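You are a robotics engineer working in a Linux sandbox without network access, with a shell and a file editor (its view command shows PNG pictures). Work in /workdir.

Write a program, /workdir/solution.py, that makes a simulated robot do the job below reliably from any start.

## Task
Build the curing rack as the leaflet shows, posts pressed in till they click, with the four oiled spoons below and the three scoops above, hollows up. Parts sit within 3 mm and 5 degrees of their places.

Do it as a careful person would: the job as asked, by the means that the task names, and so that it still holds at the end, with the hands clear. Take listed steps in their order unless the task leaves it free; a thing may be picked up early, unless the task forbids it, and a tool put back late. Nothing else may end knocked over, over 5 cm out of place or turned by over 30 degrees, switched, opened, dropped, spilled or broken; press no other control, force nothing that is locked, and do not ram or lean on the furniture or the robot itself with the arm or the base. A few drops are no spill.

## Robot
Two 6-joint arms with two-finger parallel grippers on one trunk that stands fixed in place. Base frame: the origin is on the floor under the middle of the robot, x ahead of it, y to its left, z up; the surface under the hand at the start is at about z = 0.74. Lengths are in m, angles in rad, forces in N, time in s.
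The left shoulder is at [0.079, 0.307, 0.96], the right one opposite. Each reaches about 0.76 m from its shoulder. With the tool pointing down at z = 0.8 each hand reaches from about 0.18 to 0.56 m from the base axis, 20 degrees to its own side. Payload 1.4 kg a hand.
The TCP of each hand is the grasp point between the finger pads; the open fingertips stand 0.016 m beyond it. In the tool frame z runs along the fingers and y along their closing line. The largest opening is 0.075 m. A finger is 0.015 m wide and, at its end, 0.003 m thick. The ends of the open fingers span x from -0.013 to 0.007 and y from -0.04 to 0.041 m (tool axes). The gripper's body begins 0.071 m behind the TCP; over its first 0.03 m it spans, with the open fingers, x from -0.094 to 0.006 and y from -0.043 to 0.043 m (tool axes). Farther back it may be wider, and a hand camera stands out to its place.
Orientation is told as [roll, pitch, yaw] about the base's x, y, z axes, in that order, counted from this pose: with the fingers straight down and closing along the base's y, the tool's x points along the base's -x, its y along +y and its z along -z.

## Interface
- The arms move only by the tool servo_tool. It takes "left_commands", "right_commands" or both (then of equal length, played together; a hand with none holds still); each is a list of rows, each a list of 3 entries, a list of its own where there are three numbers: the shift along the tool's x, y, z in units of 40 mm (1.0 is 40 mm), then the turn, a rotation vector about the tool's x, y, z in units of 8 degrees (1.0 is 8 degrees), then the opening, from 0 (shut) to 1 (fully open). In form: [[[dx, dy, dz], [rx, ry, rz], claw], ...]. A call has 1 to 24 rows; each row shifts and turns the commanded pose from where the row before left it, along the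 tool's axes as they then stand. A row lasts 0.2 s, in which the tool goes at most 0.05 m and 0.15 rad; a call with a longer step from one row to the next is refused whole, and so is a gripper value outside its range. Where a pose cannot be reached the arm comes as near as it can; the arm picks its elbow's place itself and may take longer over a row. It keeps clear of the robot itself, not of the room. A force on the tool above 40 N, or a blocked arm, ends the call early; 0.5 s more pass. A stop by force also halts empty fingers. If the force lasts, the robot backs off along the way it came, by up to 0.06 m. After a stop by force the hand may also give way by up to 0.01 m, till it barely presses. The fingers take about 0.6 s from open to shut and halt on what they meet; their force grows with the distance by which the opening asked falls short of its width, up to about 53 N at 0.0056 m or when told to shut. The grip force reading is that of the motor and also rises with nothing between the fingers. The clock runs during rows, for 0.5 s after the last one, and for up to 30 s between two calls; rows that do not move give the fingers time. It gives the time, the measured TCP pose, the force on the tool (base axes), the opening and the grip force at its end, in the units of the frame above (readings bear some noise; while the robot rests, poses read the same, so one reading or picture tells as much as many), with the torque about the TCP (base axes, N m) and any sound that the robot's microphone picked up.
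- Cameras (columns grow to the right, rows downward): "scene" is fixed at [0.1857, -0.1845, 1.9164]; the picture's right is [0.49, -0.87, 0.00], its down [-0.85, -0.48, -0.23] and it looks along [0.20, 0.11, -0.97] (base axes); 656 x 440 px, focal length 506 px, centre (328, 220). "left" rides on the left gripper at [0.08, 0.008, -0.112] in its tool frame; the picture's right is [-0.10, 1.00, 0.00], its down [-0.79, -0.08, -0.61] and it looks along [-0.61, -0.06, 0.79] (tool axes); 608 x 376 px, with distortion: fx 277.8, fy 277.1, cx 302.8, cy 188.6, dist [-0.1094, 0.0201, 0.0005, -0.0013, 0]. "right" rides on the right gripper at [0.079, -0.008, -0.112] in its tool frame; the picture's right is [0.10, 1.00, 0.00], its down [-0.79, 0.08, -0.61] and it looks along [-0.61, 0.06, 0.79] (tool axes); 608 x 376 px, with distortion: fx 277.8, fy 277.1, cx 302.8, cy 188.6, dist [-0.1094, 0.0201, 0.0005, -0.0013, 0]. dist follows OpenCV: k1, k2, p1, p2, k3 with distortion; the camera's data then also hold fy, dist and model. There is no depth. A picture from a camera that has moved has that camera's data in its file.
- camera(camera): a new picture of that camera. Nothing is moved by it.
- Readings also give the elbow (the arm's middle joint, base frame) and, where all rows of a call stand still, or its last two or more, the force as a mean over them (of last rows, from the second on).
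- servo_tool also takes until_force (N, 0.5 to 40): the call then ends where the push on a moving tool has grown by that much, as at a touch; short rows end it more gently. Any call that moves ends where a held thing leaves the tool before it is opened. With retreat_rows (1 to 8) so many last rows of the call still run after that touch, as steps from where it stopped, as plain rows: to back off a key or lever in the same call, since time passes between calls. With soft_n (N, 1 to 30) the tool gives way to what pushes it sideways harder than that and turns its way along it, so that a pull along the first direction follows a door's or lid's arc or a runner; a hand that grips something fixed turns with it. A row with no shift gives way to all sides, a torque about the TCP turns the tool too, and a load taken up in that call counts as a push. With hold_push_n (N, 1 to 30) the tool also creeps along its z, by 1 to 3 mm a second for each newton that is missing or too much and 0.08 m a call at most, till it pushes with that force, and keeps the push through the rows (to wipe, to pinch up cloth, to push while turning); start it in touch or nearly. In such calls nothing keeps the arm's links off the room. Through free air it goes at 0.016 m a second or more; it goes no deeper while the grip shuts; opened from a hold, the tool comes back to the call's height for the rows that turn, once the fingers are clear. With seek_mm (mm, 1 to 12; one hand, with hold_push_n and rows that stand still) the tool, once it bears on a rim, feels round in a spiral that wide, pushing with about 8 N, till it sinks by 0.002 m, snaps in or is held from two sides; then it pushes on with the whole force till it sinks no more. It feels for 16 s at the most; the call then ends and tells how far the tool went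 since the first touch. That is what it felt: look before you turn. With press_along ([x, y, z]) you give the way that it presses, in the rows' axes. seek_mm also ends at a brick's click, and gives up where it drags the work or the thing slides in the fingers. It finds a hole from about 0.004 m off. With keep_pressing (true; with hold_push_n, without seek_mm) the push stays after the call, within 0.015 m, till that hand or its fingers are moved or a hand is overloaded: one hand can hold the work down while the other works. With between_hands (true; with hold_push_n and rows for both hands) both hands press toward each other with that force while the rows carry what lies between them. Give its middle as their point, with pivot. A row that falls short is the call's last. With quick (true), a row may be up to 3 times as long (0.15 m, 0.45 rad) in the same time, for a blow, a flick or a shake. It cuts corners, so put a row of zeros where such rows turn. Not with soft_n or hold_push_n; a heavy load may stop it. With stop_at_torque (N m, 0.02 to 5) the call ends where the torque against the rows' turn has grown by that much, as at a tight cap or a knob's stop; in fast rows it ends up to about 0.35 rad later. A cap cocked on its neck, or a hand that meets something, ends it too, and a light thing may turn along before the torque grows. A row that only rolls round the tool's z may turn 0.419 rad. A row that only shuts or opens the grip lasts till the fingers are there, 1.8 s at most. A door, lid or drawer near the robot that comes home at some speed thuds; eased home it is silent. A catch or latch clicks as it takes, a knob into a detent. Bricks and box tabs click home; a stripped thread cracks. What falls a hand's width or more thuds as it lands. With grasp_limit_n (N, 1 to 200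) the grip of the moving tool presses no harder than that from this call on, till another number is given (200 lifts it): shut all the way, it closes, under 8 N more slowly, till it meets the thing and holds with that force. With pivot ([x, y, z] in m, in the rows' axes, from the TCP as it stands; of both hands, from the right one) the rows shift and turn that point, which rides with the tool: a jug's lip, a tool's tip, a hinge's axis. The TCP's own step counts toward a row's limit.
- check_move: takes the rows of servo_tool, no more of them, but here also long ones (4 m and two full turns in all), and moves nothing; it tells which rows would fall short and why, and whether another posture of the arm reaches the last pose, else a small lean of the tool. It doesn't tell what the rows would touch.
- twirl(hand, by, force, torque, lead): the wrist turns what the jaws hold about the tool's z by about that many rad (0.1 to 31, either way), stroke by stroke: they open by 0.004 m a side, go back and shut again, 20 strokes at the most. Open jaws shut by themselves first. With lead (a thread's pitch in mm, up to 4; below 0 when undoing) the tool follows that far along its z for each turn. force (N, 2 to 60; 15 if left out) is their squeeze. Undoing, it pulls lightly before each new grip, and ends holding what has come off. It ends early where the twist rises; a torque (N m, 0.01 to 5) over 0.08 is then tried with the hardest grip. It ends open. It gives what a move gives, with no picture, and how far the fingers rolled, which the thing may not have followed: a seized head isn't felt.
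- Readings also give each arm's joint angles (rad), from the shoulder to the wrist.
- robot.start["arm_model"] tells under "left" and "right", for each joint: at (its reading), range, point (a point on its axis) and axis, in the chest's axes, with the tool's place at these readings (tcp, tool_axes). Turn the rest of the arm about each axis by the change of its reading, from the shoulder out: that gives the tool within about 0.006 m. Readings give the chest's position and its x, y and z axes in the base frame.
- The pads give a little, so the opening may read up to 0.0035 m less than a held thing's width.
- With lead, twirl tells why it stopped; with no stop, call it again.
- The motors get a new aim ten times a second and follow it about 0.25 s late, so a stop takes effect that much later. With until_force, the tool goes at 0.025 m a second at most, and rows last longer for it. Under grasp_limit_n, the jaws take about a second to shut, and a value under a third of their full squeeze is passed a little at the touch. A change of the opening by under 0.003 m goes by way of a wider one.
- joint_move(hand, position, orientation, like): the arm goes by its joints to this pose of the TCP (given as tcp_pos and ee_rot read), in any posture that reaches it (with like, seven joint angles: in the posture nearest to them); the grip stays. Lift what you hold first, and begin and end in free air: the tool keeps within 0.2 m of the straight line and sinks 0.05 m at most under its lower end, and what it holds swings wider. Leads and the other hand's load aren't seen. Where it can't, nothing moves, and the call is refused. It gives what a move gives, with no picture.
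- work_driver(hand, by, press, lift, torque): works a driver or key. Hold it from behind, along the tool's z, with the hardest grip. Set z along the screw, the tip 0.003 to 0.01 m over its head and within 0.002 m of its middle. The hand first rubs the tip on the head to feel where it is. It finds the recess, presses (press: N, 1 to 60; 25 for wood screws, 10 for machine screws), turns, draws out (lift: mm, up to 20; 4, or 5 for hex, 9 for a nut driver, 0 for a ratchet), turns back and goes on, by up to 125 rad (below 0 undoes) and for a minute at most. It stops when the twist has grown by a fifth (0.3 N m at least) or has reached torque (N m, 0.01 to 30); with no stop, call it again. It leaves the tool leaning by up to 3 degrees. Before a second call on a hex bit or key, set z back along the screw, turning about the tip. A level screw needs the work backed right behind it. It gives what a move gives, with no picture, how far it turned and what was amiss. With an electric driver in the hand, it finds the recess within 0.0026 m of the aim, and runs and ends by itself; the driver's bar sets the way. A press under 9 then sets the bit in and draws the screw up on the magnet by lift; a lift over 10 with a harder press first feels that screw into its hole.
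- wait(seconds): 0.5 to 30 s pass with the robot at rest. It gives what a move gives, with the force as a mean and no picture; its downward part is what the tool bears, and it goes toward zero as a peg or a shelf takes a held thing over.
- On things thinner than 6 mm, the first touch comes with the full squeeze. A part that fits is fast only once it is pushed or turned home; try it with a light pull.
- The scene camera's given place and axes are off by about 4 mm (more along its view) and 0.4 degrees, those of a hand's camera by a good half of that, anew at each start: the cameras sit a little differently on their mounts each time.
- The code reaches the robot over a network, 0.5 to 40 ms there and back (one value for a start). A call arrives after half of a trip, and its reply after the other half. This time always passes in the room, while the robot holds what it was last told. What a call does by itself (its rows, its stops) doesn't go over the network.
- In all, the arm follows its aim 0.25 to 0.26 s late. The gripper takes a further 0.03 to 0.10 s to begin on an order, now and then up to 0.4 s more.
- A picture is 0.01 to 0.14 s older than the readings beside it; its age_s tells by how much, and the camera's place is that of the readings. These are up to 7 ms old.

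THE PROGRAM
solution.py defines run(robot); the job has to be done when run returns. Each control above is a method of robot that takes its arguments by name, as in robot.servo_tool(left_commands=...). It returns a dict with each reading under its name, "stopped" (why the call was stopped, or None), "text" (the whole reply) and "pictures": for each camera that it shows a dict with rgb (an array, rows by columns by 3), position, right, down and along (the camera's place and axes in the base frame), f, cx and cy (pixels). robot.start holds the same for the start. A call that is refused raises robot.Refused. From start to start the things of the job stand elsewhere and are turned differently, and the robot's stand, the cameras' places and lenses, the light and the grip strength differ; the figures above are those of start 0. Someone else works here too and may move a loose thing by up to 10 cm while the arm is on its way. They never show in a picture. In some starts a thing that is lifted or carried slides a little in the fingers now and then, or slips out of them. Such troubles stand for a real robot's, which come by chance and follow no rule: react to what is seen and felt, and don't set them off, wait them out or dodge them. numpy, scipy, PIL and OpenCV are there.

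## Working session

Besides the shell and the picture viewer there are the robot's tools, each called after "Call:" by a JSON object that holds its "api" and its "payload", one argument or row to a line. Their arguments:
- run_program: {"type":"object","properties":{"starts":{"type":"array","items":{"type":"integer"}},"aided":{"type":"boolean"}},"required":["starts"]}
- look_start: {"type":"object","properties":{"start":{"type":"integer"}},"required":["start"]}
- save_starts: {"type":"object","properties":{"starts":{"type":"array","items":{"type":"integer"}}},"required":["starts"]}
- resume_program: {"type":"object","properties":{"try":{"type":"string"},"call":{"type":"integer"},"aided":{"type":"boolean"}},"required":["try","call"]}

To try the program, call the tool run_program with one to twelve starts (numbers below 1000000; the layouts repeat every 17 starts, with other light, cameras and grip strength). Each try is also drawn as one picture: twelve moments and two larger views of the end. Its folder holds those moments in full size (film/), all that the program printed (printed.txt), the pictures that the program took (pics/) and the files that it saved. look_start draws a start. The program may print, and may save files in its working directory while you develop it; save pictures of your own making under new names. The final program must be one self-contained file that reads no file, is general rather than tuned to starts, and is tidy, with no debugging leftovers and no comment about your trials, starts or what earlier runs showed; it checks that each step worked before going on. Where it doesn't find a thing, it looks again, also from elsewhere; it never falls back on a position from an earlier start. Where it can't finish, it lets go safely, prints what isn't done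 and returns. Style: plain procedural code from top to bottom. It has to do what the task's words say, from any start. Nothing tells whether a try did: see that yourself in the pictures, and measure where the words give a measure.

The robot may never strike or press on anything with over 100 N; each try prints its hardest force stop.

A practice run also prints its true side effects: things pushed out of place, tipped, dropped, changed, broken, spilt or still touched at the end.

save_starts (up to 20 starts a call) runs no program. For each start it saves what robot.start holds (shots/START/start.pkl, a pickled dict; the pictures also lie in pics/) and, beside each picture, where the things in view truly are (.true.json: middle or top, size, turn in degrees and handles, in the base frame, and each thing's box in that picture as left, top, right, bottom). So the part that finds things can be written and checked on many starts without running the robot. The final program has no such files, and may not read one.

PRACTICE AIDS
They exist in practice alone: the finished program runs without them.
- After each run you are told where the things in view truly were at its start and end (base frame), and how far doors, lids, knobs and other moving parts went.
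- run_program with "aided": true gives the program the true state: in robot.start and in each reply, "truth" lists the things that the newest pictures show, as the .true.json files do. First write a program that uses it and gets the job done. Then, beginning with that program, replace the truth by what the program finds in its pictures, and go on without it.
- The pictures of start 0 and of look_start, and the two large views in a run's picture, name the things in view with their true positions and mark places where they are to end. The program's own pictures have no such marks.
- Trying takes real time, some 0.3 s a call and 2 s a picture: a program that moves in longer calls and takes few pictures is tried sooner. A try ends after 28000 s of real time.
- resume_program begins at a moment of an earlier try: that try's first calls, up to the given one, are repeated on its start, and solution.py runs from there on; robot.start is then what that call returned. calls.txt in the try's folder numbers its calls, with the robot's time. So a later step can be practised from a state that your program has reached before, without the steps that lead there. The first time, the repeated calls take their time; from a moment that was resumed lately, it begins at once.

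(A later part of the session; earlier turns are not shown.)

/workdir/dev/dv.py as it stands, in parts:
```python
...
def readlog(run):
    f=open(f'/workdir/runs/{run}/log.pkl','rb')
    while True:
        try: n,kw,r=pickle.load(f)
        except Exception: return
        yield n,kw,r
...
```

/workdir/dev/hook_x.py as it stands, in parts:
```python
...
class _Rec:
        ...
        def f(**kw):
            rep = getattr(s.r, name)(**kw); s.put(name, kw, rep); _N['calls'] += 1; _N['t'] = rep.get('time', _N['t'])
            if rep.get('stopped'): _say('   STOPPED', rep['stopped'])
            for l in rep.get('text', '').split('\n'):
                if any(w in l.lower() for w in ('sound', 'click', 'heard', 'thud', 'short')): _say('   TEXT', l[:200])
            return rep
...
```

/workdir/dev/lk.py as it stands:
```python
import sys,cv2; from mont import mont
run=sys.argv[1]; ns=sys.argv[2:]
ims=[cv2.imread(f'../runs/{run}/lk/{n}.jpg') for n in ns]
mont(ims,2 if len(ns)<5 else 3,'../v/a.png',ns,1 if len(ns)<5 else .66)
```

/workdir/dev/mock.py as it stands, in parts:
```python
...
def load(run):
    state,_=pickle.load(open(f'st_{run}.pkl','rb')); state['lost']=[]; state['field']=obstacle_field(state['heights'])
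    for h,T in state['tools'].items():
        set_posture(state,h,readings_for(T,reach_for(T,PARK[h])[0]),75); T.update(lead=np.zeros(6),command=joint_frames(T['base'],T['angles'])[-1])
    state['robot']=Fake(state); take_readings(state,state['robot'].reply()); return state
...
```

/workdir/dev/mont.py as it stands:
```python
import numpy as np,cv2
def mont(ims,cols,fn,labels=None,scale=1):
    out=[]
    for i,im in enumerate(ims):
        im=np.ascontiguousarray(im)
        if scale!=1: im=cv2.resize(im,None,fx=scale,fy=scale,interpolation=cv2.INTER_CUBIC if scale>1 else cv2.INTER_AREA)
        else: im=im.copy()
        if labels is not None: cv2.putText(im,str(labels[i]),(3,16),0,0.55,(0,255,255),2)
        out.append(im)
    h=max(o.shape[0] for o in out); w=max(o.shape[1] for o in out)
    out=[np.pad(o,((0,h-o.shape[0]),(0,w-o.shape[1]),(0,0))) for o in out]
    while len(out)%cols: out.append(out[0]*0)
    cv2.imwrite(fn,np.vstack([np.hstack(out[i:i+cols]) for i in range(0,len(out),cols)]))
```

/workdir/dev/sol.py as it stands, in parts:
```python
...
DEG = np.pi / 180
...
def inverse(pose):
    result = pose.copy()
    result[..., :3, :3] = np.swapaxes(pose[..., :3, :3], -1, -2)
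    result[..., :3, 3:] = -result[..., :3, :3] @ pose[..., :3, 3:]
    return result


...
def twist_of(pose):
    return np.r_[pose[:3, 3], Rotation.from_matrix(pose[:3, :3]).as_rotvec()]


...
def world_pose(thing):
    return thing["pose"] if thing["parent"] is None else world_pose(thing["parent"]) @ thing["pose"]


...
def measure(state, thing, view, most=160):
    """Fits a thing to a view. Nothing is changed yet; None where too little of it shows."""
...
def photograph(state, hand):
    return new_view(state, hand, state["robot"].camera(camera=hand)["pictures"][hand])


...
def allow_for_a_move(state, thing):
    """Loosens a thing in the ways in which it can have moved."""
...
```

```bash
cd /workdir/dev; python3 lk.py 008_start1 130 147 179 192 217 224 232 501 524; sed -n '485,520p' ../runs/008_start1/trace.txt | cut -c1-150; grep "claw 0" ../runs/008_start1/trace.txt | awk '{printf "%s ", $6}'
```

```text
[489 700s]  pick True
[491 706s]   travel right [ 488.3 -104.9  139. ] True err [-0.2 -0.3  3. ]
[492 706s]   look right tool [-0.9 -0.1 -0.1  0.1 -0.  -0.1] spacer [ 0. -0.  0.  0.  0.  0.] board [ 0.3  0.1 -0.1 -0.   0.1  0.1]
[493 708s]     slide [ 488.7 -105.2  132.6] err [ 0.9 -0.1  1.2] [ 0.1 -0.4  0.1] F [-0.4 -0.4  2.1]
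[494 708s]   look right tool [-0.6  0.3 -0.1  0.  -0.  -0.1] spacer [ 0. -0.  0.  0.  0.  0.] board [ 0.2  0.  -0.  -0.   0.   0. ]
[495 710s]     slide [ 488.8 -105.4  127.5] err [-0.5 -0.4  0.6] [-0.2 -0.1 -0.4] F [-1.1  0.1  2.5]
[496 712s]     slide [ 488.8 -105.4  114.5] err [ 0.1 -2.1  1.2] [-0.1  0.6 -0.3] F [-3.2 -1.3  5.6]
[497 715s]     slide [ 488.8 -105.4   58.5] err [ -5.5 -10.   -0.2] [-1.1  2.8  0. ] F [-0.5 -3.2  4.5]
[498 716s]     claw 31.7 -> 32.0
[499 717s]     slide [ 488.1 -108.1   59.1] err [-0.9 -0.4 -2.5] [-0.2  0.3 -0.3] F [-8.8 -4.7 -0.2]
[500 719s]     slide [ 488.1 -108.1   97.2] err [ 1.3 -0.1 -2.6] [-0.2  0.2 -0.2] F [ 5.2  2.7 -2.5]
[501 719s]   FORGET spacer [ 488.5 -102.7   40.1]
[501 719s]   look right tool [ 0.4  0.1  0.9 -0.1  0.1  0.1] spacer [0. 0. 0. 0. 0. 0.]
[501 719s]  put False
[501 719s] PLAN spacer [122.  39.  40.] right at [284.5 -65.4  19. ] tilt 10 pinch [ 0.  0. 14.] w 24.0 cost 0.7 direct 
[503 724s]   travel right [284.5 -65.4  55.8] True err [-0.8 -0.7 -0.4]
[504 724s]   look right tool [ 0.5 -0.4 -0.3  0.1  0.1 -0.1] spacer [-0.1  0.2 -0.1  0.1 -0.1 -0. ]
[505 726s]     slide [284.4 -65.3  50.7] err [1.7 2.8 0.6] [ 0.1 -0.6 -0.1] F [-3.3 -3.5  1.6]
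[506 728s]     slide [284.4 -65.3  18.9] err [1.9 1.8 0.1] [-0.  -0.6  0. ] F [-3.6 -2.8  2.6]
[507 728s]   look right tool [ 0.   0.2 -0.2  0.  -0.  -0. ] spacer [ 0.1 -0.  -0.   0.1  0.  -0. ]
[508 729s]     slide [284.5 -65.3  18.9] err [ 0.5  0.5 -1.5] [ 0.2 -0.2 -0. ] F [-2.8 -3.7  2.3]
[509 730s]     claw 0 -> 22.7
[510 731s]     slide [285.5 -65.2  20.6] err [ 1.2  1.3 -1.4] [ 0.1 -0.1 -0. ] F [-0.2 -0.3 -3.4]
[511 733s]     slide [285.5 -65.2  51.9] err [ 1.7  0.5 -2.9] [ 0.1 -0.4  0.2] F [ 0.7 -0.2 -4.6]
[512 733s]   look right tool [ 0.1  0.6  0.4 -0.1  0.  -0. ] spacer [ 2.   0.1 -0.9  0.2 -1.5  0. ]
[512 733s]  pick True
[514 738s]   travel right [ 488.8 -104.2  139.1] True err [-0.7 -0.7 -1.1]
[515 738s]   look right tool [-0.1  0.1 -0.3 -0.  -0.   0. ] spacer [ 0. -0.  0.  0. -0.  0.] board [ 0.1  0.  -0.   0.   0.  -0. ]
[516 740s]     slide [ 488.8 -104.2  133. ] err [1.2 0.2 0.8] [ 0.  -0.1 -0.2] F [ 0.8 -0.1  2. ]
[517 740s]   look right tool [-0.1 -0.1  0.1  0.   0.  -0. ] spacer [ 0.1  0.  -0.1  0.  -0.  -0. ] board [ 0.1 -0.   0.  -0.   0.  -0. ]
[518 741s]     slide [ 488.8 -104.4  128.2] err [-0.2  0.1 -0.7] [-0.1 -0.  -0.3] F [8.7 3.9 3.4]
[519 743s]     slide [ 488.8 -104.4  115.2] err [6.1 2.3 6.8] [ 1.8 -0.3 -0.5] F [ 2.3 -0.3 14.6]
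[520 745s]     slide [ 488.8 -104.4  137.2] err [-0.4 -1.6 -1.8] [ 0.1  0.6 -0.2] F [-4.4 -2.  -2.2]
[521 745s]   look right tool [ 0.5 -0.1  0.8 -0.   0.1  0. ] spacer [-0. -0.  0.  0.  0. -0.] board [-0.   0.   0.1  0.  -0.   0. ]
[522 747s]     slide [ 488.9 -104.4  133.2] err [1.9 0.5 1.9] [ 0.3  0.1 -0.2] F [-10.7  -4.1  -0.9]
[523 747s]   look right tool [ 0.  -0.  -0.2  0.  -0.   0. ] spacer [-0. -0.  0.  0. -0.  0.] board [ 0. -0. -0.  0.  0.  0.]
10.8 10.7 10.1 10.7 21.3 21.7 18.5 19.7 19.8 19.5 19.1 19.6 18.6 19.4 19.3 19.2 19.3 19.2 19.3 18.9 18.7 18.0 18.5 18.4 17.9 18.6 22.3 22.9 22.7 22.7 [ WARN:0@0.087] global loadsave.cpp:275 findDecoder imread_('../runs/008_start1/lk/524.jpg'): can't open/read file: check file path/integrity
Traceback (most recent call last):
  File "/workdir/dev/lk.py", line 4, in <module>
    mont(ims,2 if len(ns)<5 else 3,'../v/a.png',ns,1 if len(ns)<5 else .66)
    ~~~~^^^^^^^^^^^^^^^^^^^^^^^^^^^^^^^^^^^^^^^^^^^^^^^^^^^^^^^^^^^^^^^^^^^
  File "/workdir/dev/mont.py", line 6, in mont
    if scale!=1: im=cv2.resize(im,None,fx=scale,fy=scale,interpolation=cv2.INTER_CUBIC if scale>1 else cv2.INTER_AREA)
                    ~~~~~~~~~~^^^^^^^^^^^^^^^^^^^^^^^^^^^^^^^^^^^^^^^^^^^^^^^^^^^^^^^^^^^^^^^^^^^^^^^^^^^^^^^^^^^^^^^^
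cv2.error: OpenCV(4.12.0) :-1: error: (-5:Bad argument) in function 'resize'
> Overload resolution failed:
>  - src data type = object is not supported
>  - Expected Ptr<cv::UMat> for argument 'src'
```

View /workdir/v/a.png

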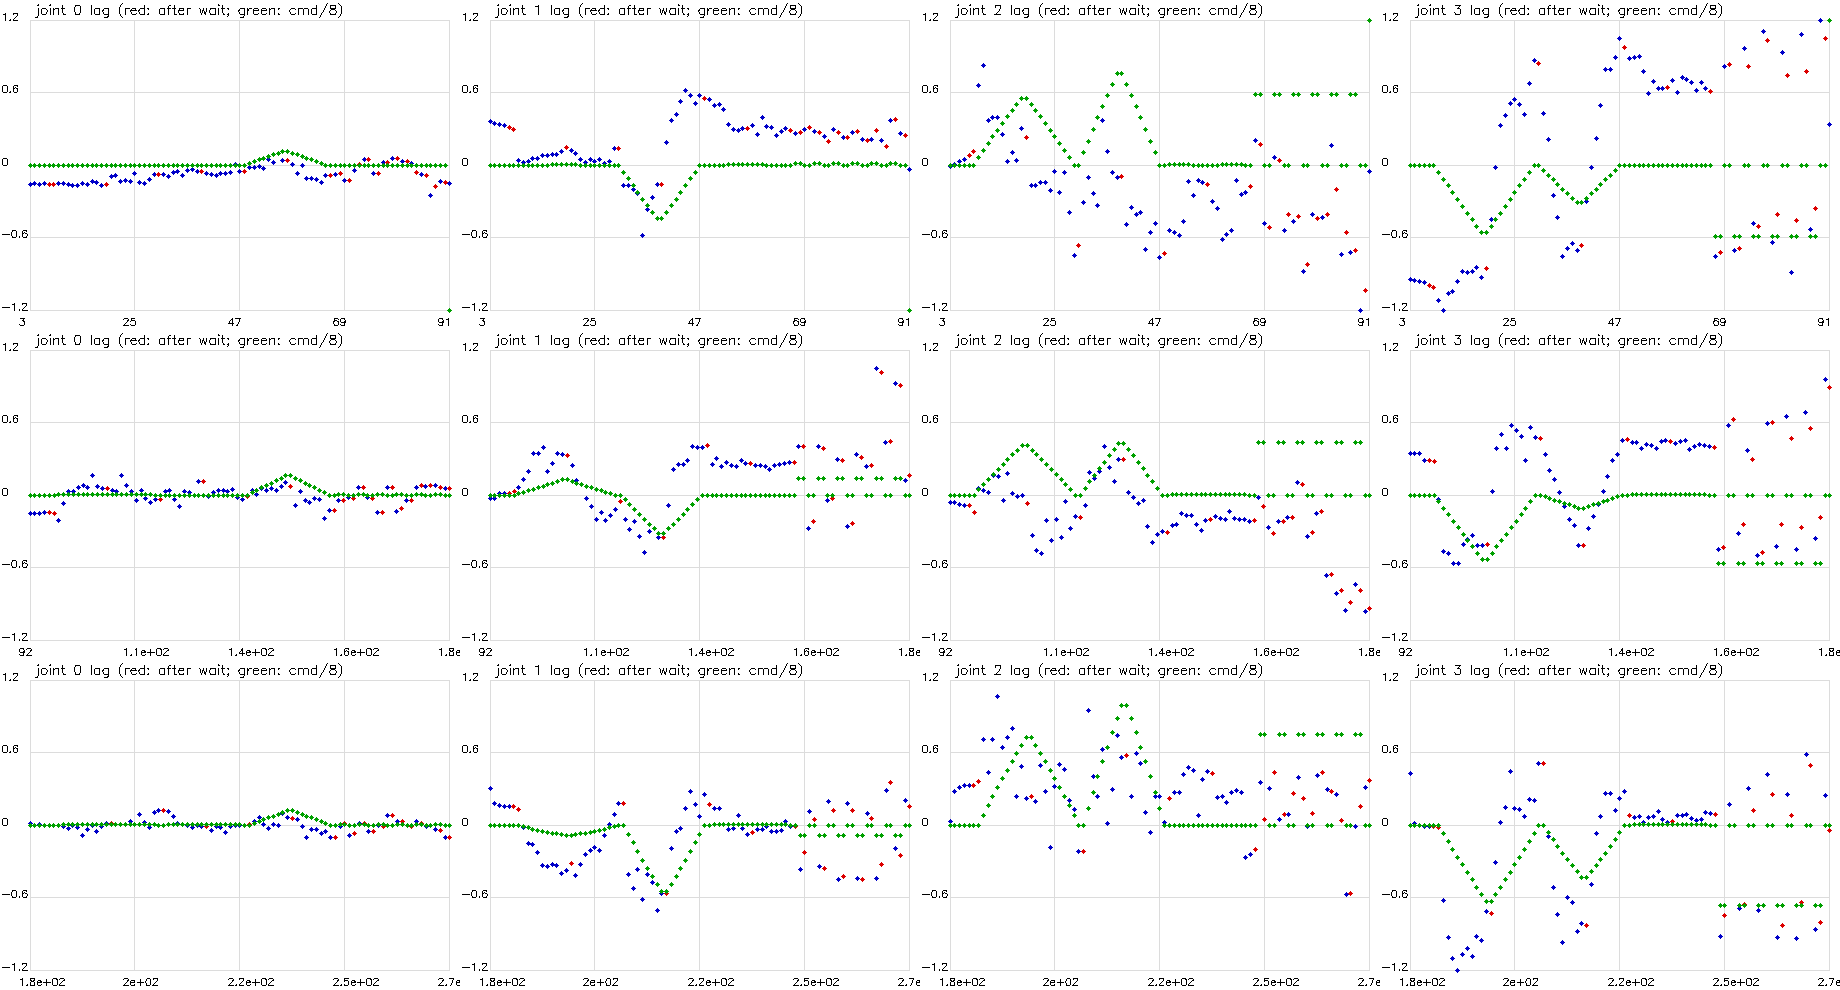

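```bash
cd /workdir/dev; python3 lk.py 008_start1 130 147 179 192 217 224 232 494 501
```

```text
(no output)
```

View /workdir/v/a.png

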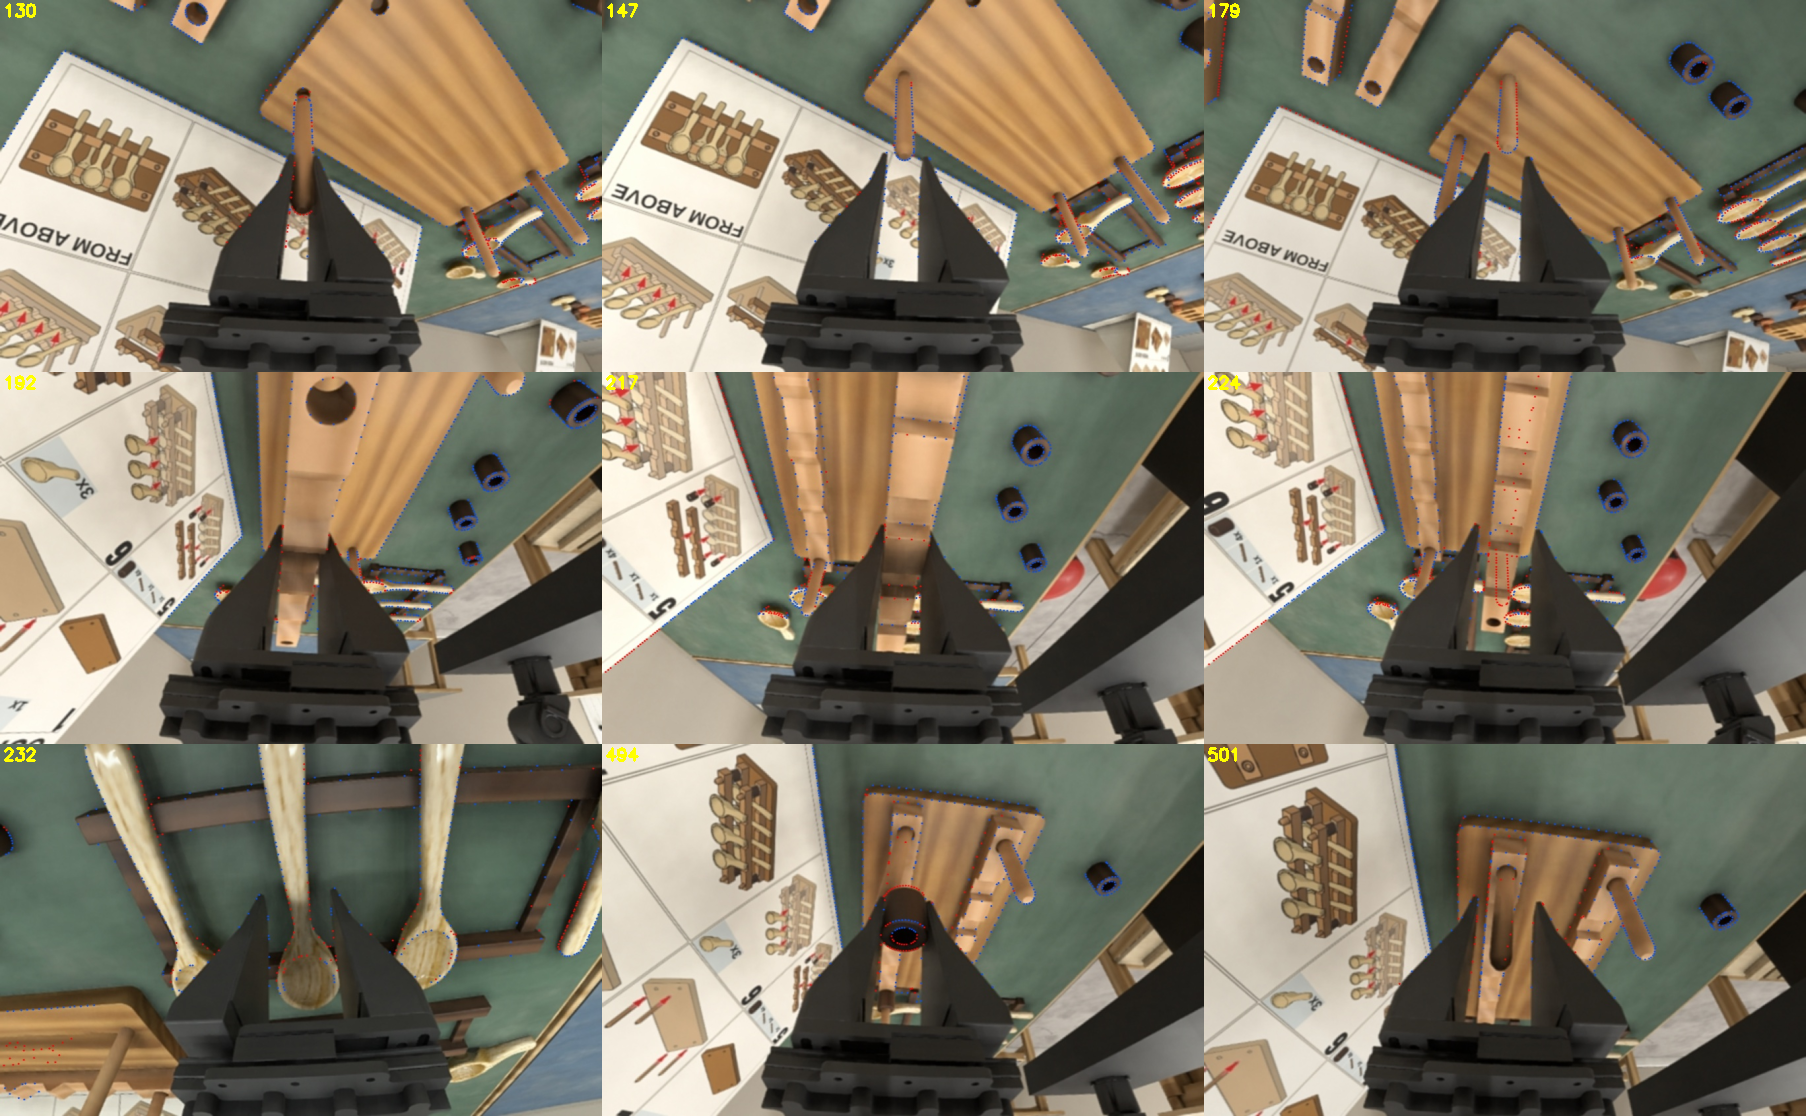

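```bash
cd /workdir/dev; cat >> dv.py <<'E'
_P={}
def pics(run):
    if run not in _P: _P[run]={i:r['pictures'][kw['camera']] for i,(n,kw,r) in enumerate(readlog(run)) if n=='camera'}
    return _P[run]
def rgb_of(run,n):
    p=pics(run)[n]; return cv2.imdecode(p['rgb'],1) if p['rgb'].ndim<3 else p['rgb']
def lookstate(run,n):
    state,hand,focus=pickle.load(open(f'/workdir/runs/{run}/lk/{n}.pkl','rb')); pic=dict(pics(run)[n],rgb=rgb_of(run,n))
    state['robot']=types.SimpleNamespace(camera=lambda camera:dict(pictures={camera:pic})); return state,hand,focus
def zoom(rgb,x,y,w,h,s,gamma=1):
    im=cv2.resize(np.ascontiguousarray(rgb[max(0,y-h//2):y+h//2,max(0,x-w//2):x+w//2,::-1]).astype('u1'),None,fx=s,fy=s,interpolation=cv2.INTER_CUBIC); return (255*(im/255.)**gamma).astype('u1')
E
cat > t.py <<'E'
from dv import *
ims=[];L=[]
for run,ns in (('008_start1',(46,79,119,157,122,130)),('008_start3',(47,51))):
    for n in ns: ims.append(zoom(rgb_of(run,n),308,115,70,230,3,.7)); L.append(n)
mont(ims,8,'../v/a.png',L)
ns=(442,445,464,467,489,492,494,512,515); P=pics('008_start1'); ns=[n for n in P if 440<n<520 and P[n]][:0] or [n for n in ns if n in P]
mont([zoom(rgb_of('008_start1',n),305,175,100,130,4,.6) for n in ns],5,'../v/b.png',ns)
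E
python3 t.py
```

```text
(no output)
```

View /workdir/v/a.png

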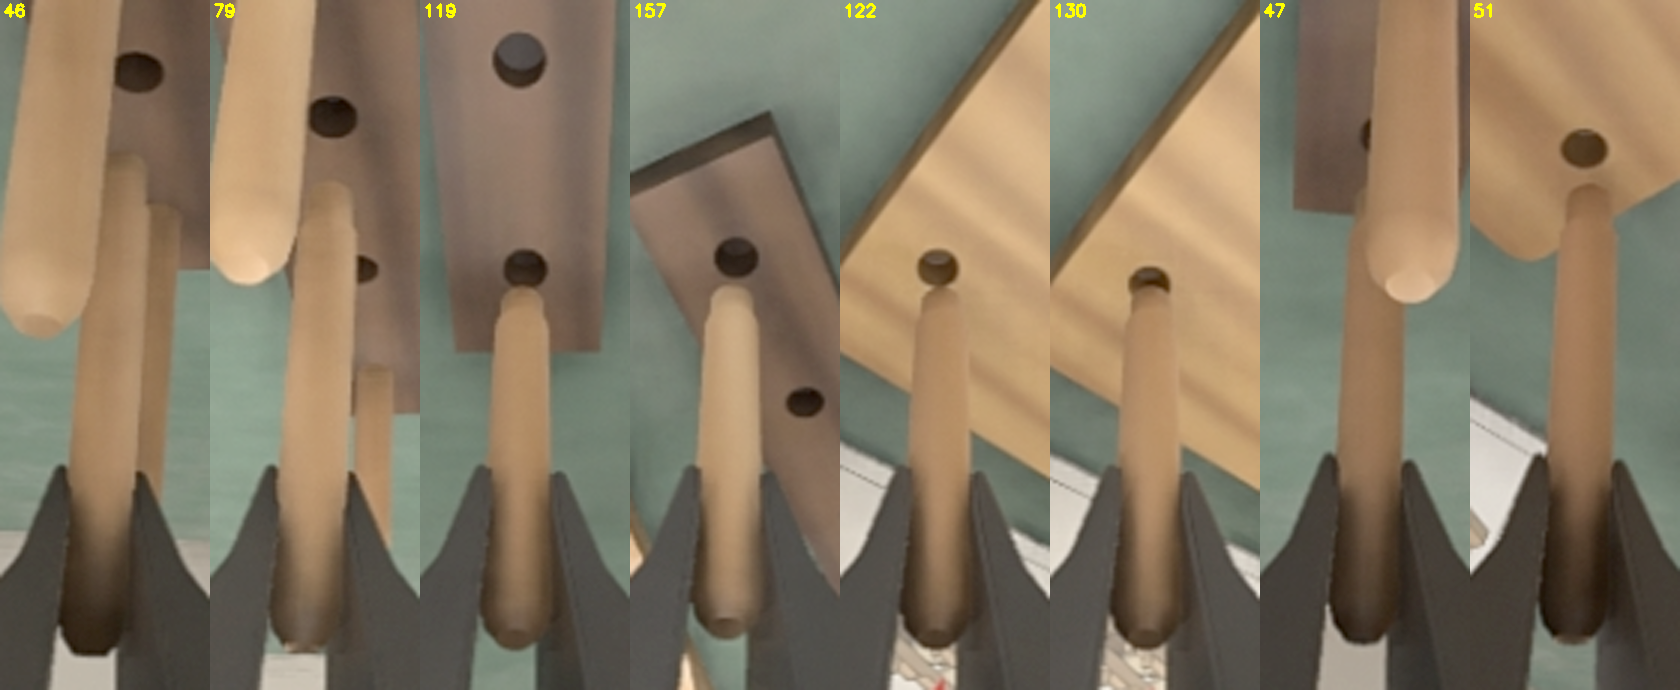

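View /workdir/v/b.png

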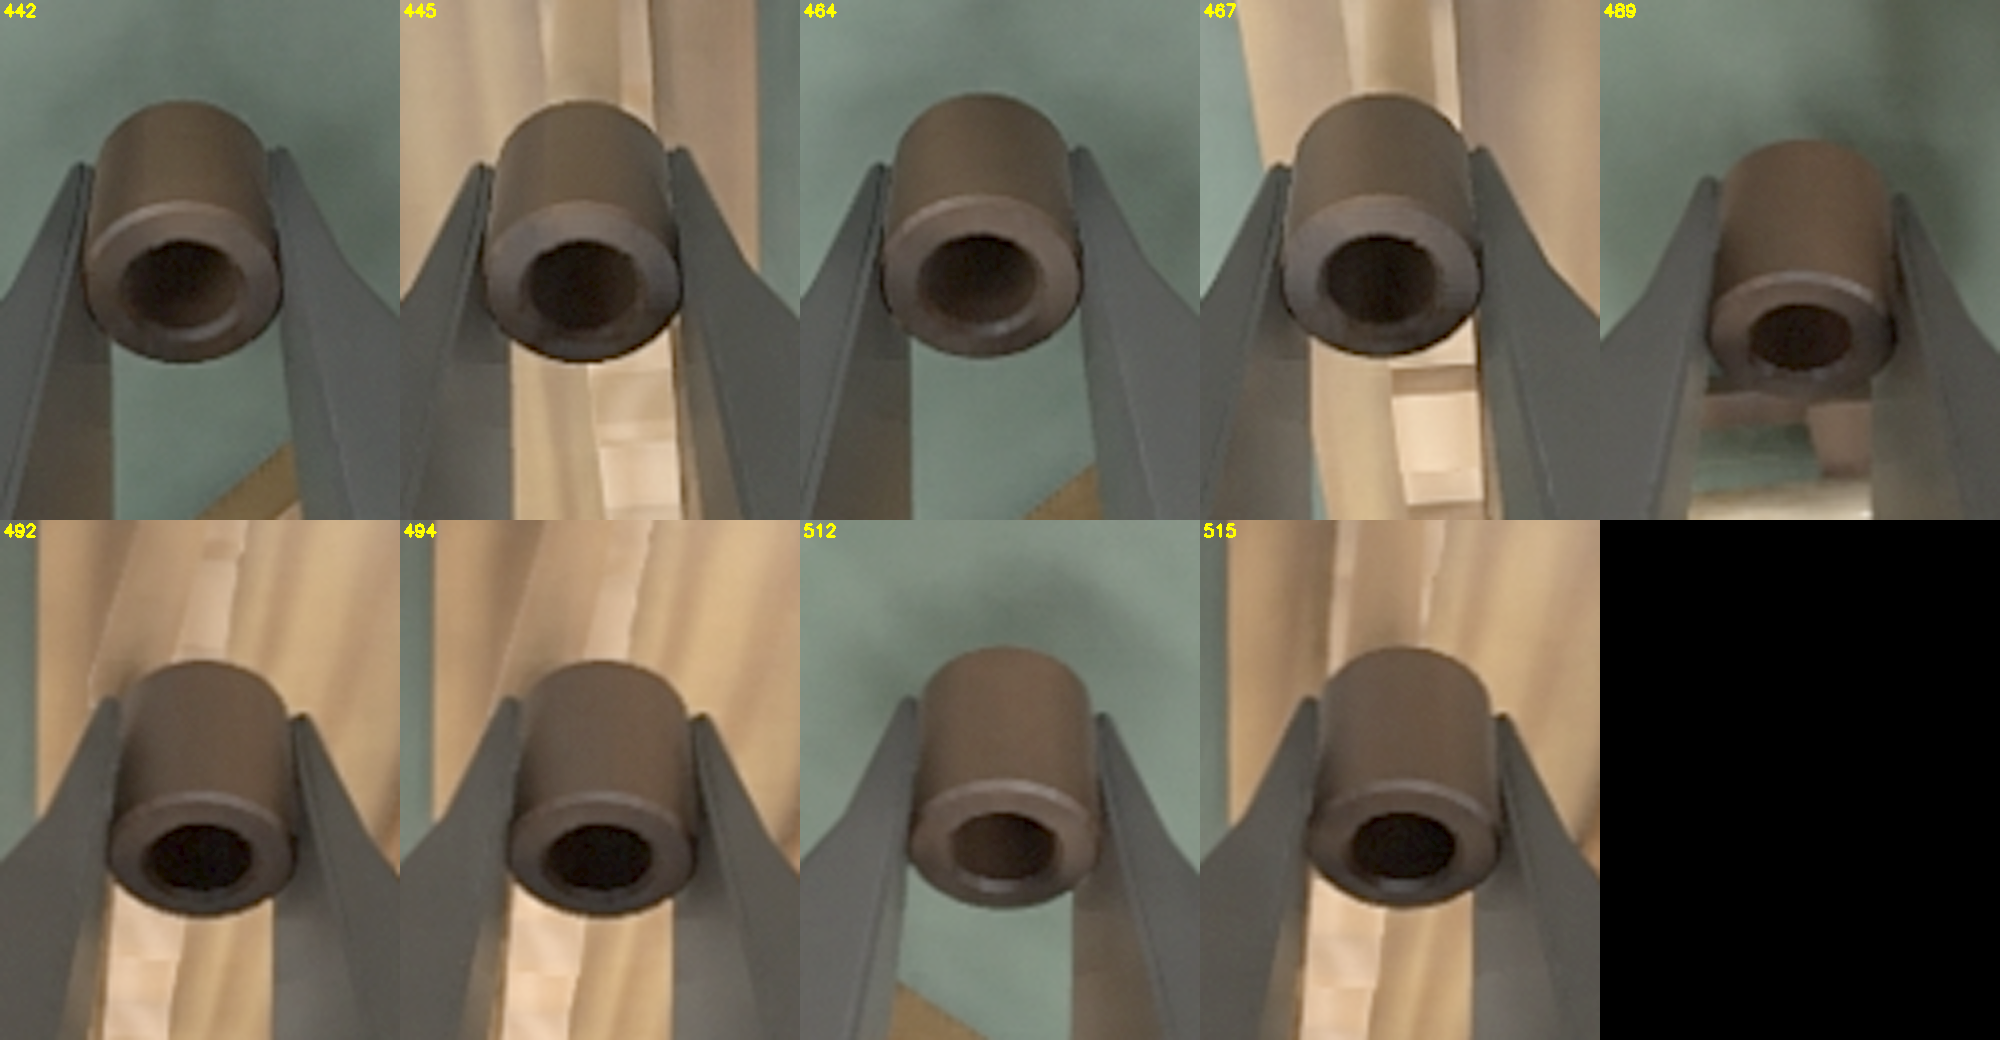

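```bash
cd /workdir/dev; cat sfit.py; cat > t.py <<'E'
from dv import *
for n in (439-1,442,486-1,489,492,508-1,512,515):
    state,h,F=lookstate('008_start1',n); t=F[0]; v=photograph(state,h); T=state['tools'][h]
    a=measure(state,t,v); allow_for_a_move(state,t); b=measure(state,t,v)
    P=inverse(T['pose'])@world_pose(t)
    print(n,P[:3,3],np.arctan2(P[0,2],-P[2,2])/DEG,*[f"| {f['support']:.2f} {f['shown']:.0f} {f['twist'][:3]} {f['twist'][3:]/DEG}" for f in (a,b)], 'cam',twist_of(inverse(T['mount'])@T['camera']['pose'])[:3])
E
python3 t.py; python3 lk.py 008_start1 485 489 512 442
```

```text
from dv import *
RUNS=['005_start1','005_start18','005_start3','005_start10']
def load(name,key='views'):
    D=pickle.load(open(f'p_{name}.pkl','rb'))
    for v in D[key]: v['rgb']=cv2.GaussianBlur(v['rgb'].astype('f4'),(0,0),.6)
    return D
def verts(s): return np.vstack([s['corners']]+[oval(*h,32) for h in s['holes']])
def interp(s,e):
    V=verts(s); P=e['points']; i=((s['points'][None]-P[:,None])**2).sum(-1).argmin(1); t=s['tangents'][i]
    d=V[None]-P[:,None]; a=(d*t[:,None]).sum(-1); off=length(d-a[...,None]*t[:,None]); a=np.where(off<1e-5,a,np.nan)
    up=np.where(a>0,a,np.inf); dn=np.where(a<0,-a,np.inf); iu,idn=up.argmin(1),dn.argmin(1); u,w=up.min(1),dn.min(1)
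    return iu,idn,w/(u+w)
def dverts(make,x):
    V=verts(make(x)); return np.array([(verts(make(x+1e-3*e))-V)/1e-3 for e in np.eye(len(x))]).transpose(1,2,0)
def shape_rows(s,dV,e):
    iu,idn,w=interp(s,e); D=dV[iu]*w[:,None,None]+dV[idn]*(1-w)[:,None,None]
    return np.einsum('nk,nkp->np',e['rows'][:,:3],D)
def em(J,pl,w,prec,mean,sigmas):
    x=np.zeros(J.shape[1])
    for s in sigmas:
        l=w*np.exp(-.5*((pl-(J@x)[:,None])/s)**2); tot=l.sum(1)+.1; tr=l.sum(1)/tot
        x=np.linalg.solve((J*tr[:,None]).T@J/s**2+prec,J.T@((l*pl).sum(1)/tot)/s**2+prec@mean)
    return x,l.max(1).mean()
def gripper(v):
    tool=v['pose']@inverse(v['mount']); o=v['opening']/2
    return [(dict(kind='finger+'),tool@shift(0,o,0)),(dict(kind='finger-'),tool@shift(0,-o,0)),(dict(kind='palm'),tool)]
def fit_shape(kind,make,x0,sig,obs,P0,psig,reaches,fn=None,vs=(.6,.6,.6,.25*DEG,.25*DEG,.25*DEG)):
    x=x0.copy(); n=len(x); P=[p.copy() for p in P0]; N=n+6*len(P); U=np.zeros((len(obs),6)); vp=np.diag(1/np.array(vs)**2)*8
    for it,reach in enumerate(reaches):
        SHAPES[kind]=make(x); dV=dverts(make,x); ims=[]; H=np.zeros((N,N)); g=np.zeros(N); S=[]
        for i,(c,v,others) in enumerate(obs):
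            e=outline([(dict(kind=kind),P[c]@motion(U[i]))]+others,0,v,v['pose'],200)
            if e is None: continue
            pl,w=edge_peaks(v,e,reach); A=e['rows']; u,s=em(A,pl,w,vp,-U[i],np.geomspace(reach/2,max(.7,reach/5),5)); S.append(s); sg=max(.7,reach/5)
            l=w*np.exp(-.5*((pl-(A@u)[:,None])/sg)**2); tot=l.sum(1)+.1; tr=l.sum(1)/tot/sg**2; y=(l*pl).sum(1)/tot/sg**2+tr*(A@U[i])
            j=np.c_[shape_rows(SHAPES[kind],dV,e),A]; idx=np.r_[np.arange(n),n+6*c+np.arange(6)]
            B=(j*tr[:,None]).T@A; K=B@np.linalg.inv((A*tr[:,None]).T@A+vp)
            H[np.ix_(idx,idx)]+=(j*tr[:,None]).T@j-K@B.T; g[idx]+=j.T@y-K@(A.T@y); U[i]+=u
            if fn and it==len(reaches)-1 and len(pl)>40:
                lo,hi=e['pixels'].min(0),e['pixels'].max(0); s=420/((hi-lo)*[1,1.4]).max(); o=(lo+hi)/2-np.array([225,165])/s
                im=cv2.warpAffine(v['rgb'].astype('u1')[:,:,::-1],np.array([[1/s,0,o[0]],[0,1/s,o[1]]]),(450,330),flags=cv2.INTER_CUBIC|cv2.WARP_INVERSE_MAP)
                for p,k in zip(e['pixels'],(w*np.exp(-.5*(pl/.8)**2)).max(1)): cv2.circle(im,tuple(int(x) for x in np.round((p-o)*s*8)),10,(255,80,0) if k>.4 else (0,0,255),-1,cv2.LINE_AA,3)
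                ims.append((s,im))
        prec=1/np.r_[sig,np.tile(psig,len(P))]**2*15
        d=np.linalg.solve(H+np.diag(prec),g+prec*np.r_[x0-x,np.ravel([twist_of(inverse(m)@q) for m,q in zip(P,P0)])])
        x+=d[:n]; P=[m@motion(d[n+6*c:n+6*c+6]) for c,m in enumerate(P)]
    print(kind,len(obs),'support',np.mean(S))
    if fn: ims.sort(key=lambda a:a[0]); mont([a[1] for a in ims[:32:4]],4,fn)
    return x,P
438 [ 1.91  1.01 18.55] -0.13647018775685021 | 0.34 276 [-0.74 -0.79  0.02] [-0.11  0.05 -0.12] | 0.34 270 [-0.77 -0.87 -0.02] [-0.1   0.02 -1.08] cam [1.54 1.65 0.15]
442 [ 0.67  0.   17.92] 0.15180882138039953 | 0.61 231 [ 0.82 -0.18 -1.05] [-0.32 -1.44  0.02] | 0.60 231 [ 0.87 -0.2  -1.12] [-0.16 -1.43  0.11] cam [1.52 1.69 0.16]Traceback (most recent call last):
  File "/workdir/dev/t.py", line 3, in <module>
    state,h,F=lookstate('008_start1',n); t=F[0]; v=photograph(state,h); T=state['tools'][h]
              ~~~~~~~~~^^^^^^^^^^^^^^^^
  File "/workdir/dev/dv.py", line 94, in lookstate
    state,hand,focus=pickle.load(open(f'/workdir/runs/{run}/lk/{n}.pkl','rb')); pic=dict(pics(run)[n],rgb=rgb_of(run,n))
                                 ~~~~^^^^^^^^^^^^^^^^^^^^^^^^^^^^^^^^^^^^^^^^
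FileNotFoundError: [Errno 2] No such file or directory: '/workdir/runs/008_start1/lk/485.pkl'
[ WARN:0@0.021] global loadsave.cpp:275 findDecoder imread_('../runs/008_start1/lk/485.jpg'): can't open/read file: check file path/integrity
Traceback (most recent call last):
  File "/workdir/dev/lk.py", line 4, in <module>
    mont(ims,2 if len(ns)<5 else 3,'../v/a.png',ns,1 if len(ns)<5 else .66)
    ~~~~^^^^^^^^^^^^^^^^^^^^^^^^^^^^^^^^^^^^^^^^^^^^^^^^^^^^^^^^^^^^^^^^^^^
  File "/workdir/dev/mont.py", line 8, in mont
    if labels is not None: cv2.putText(im,str(labels[i]),(3,16),0,0.55,(0,255,255),2)
                           ~~~~~~~~~~~^^^^^^^^^^^^^^^^^^^^^^^^^^^^^^^^^^^^^^^^^^^^^^^
cv2.error: OpenCV(4.12.0) :-1: error: (-5:Bad argument) in function 'putText'
> Overload resolution failed:
>  - img data type = object is not supported
>  - Expected Ptr<cv::UMat> for argument 'img'
```

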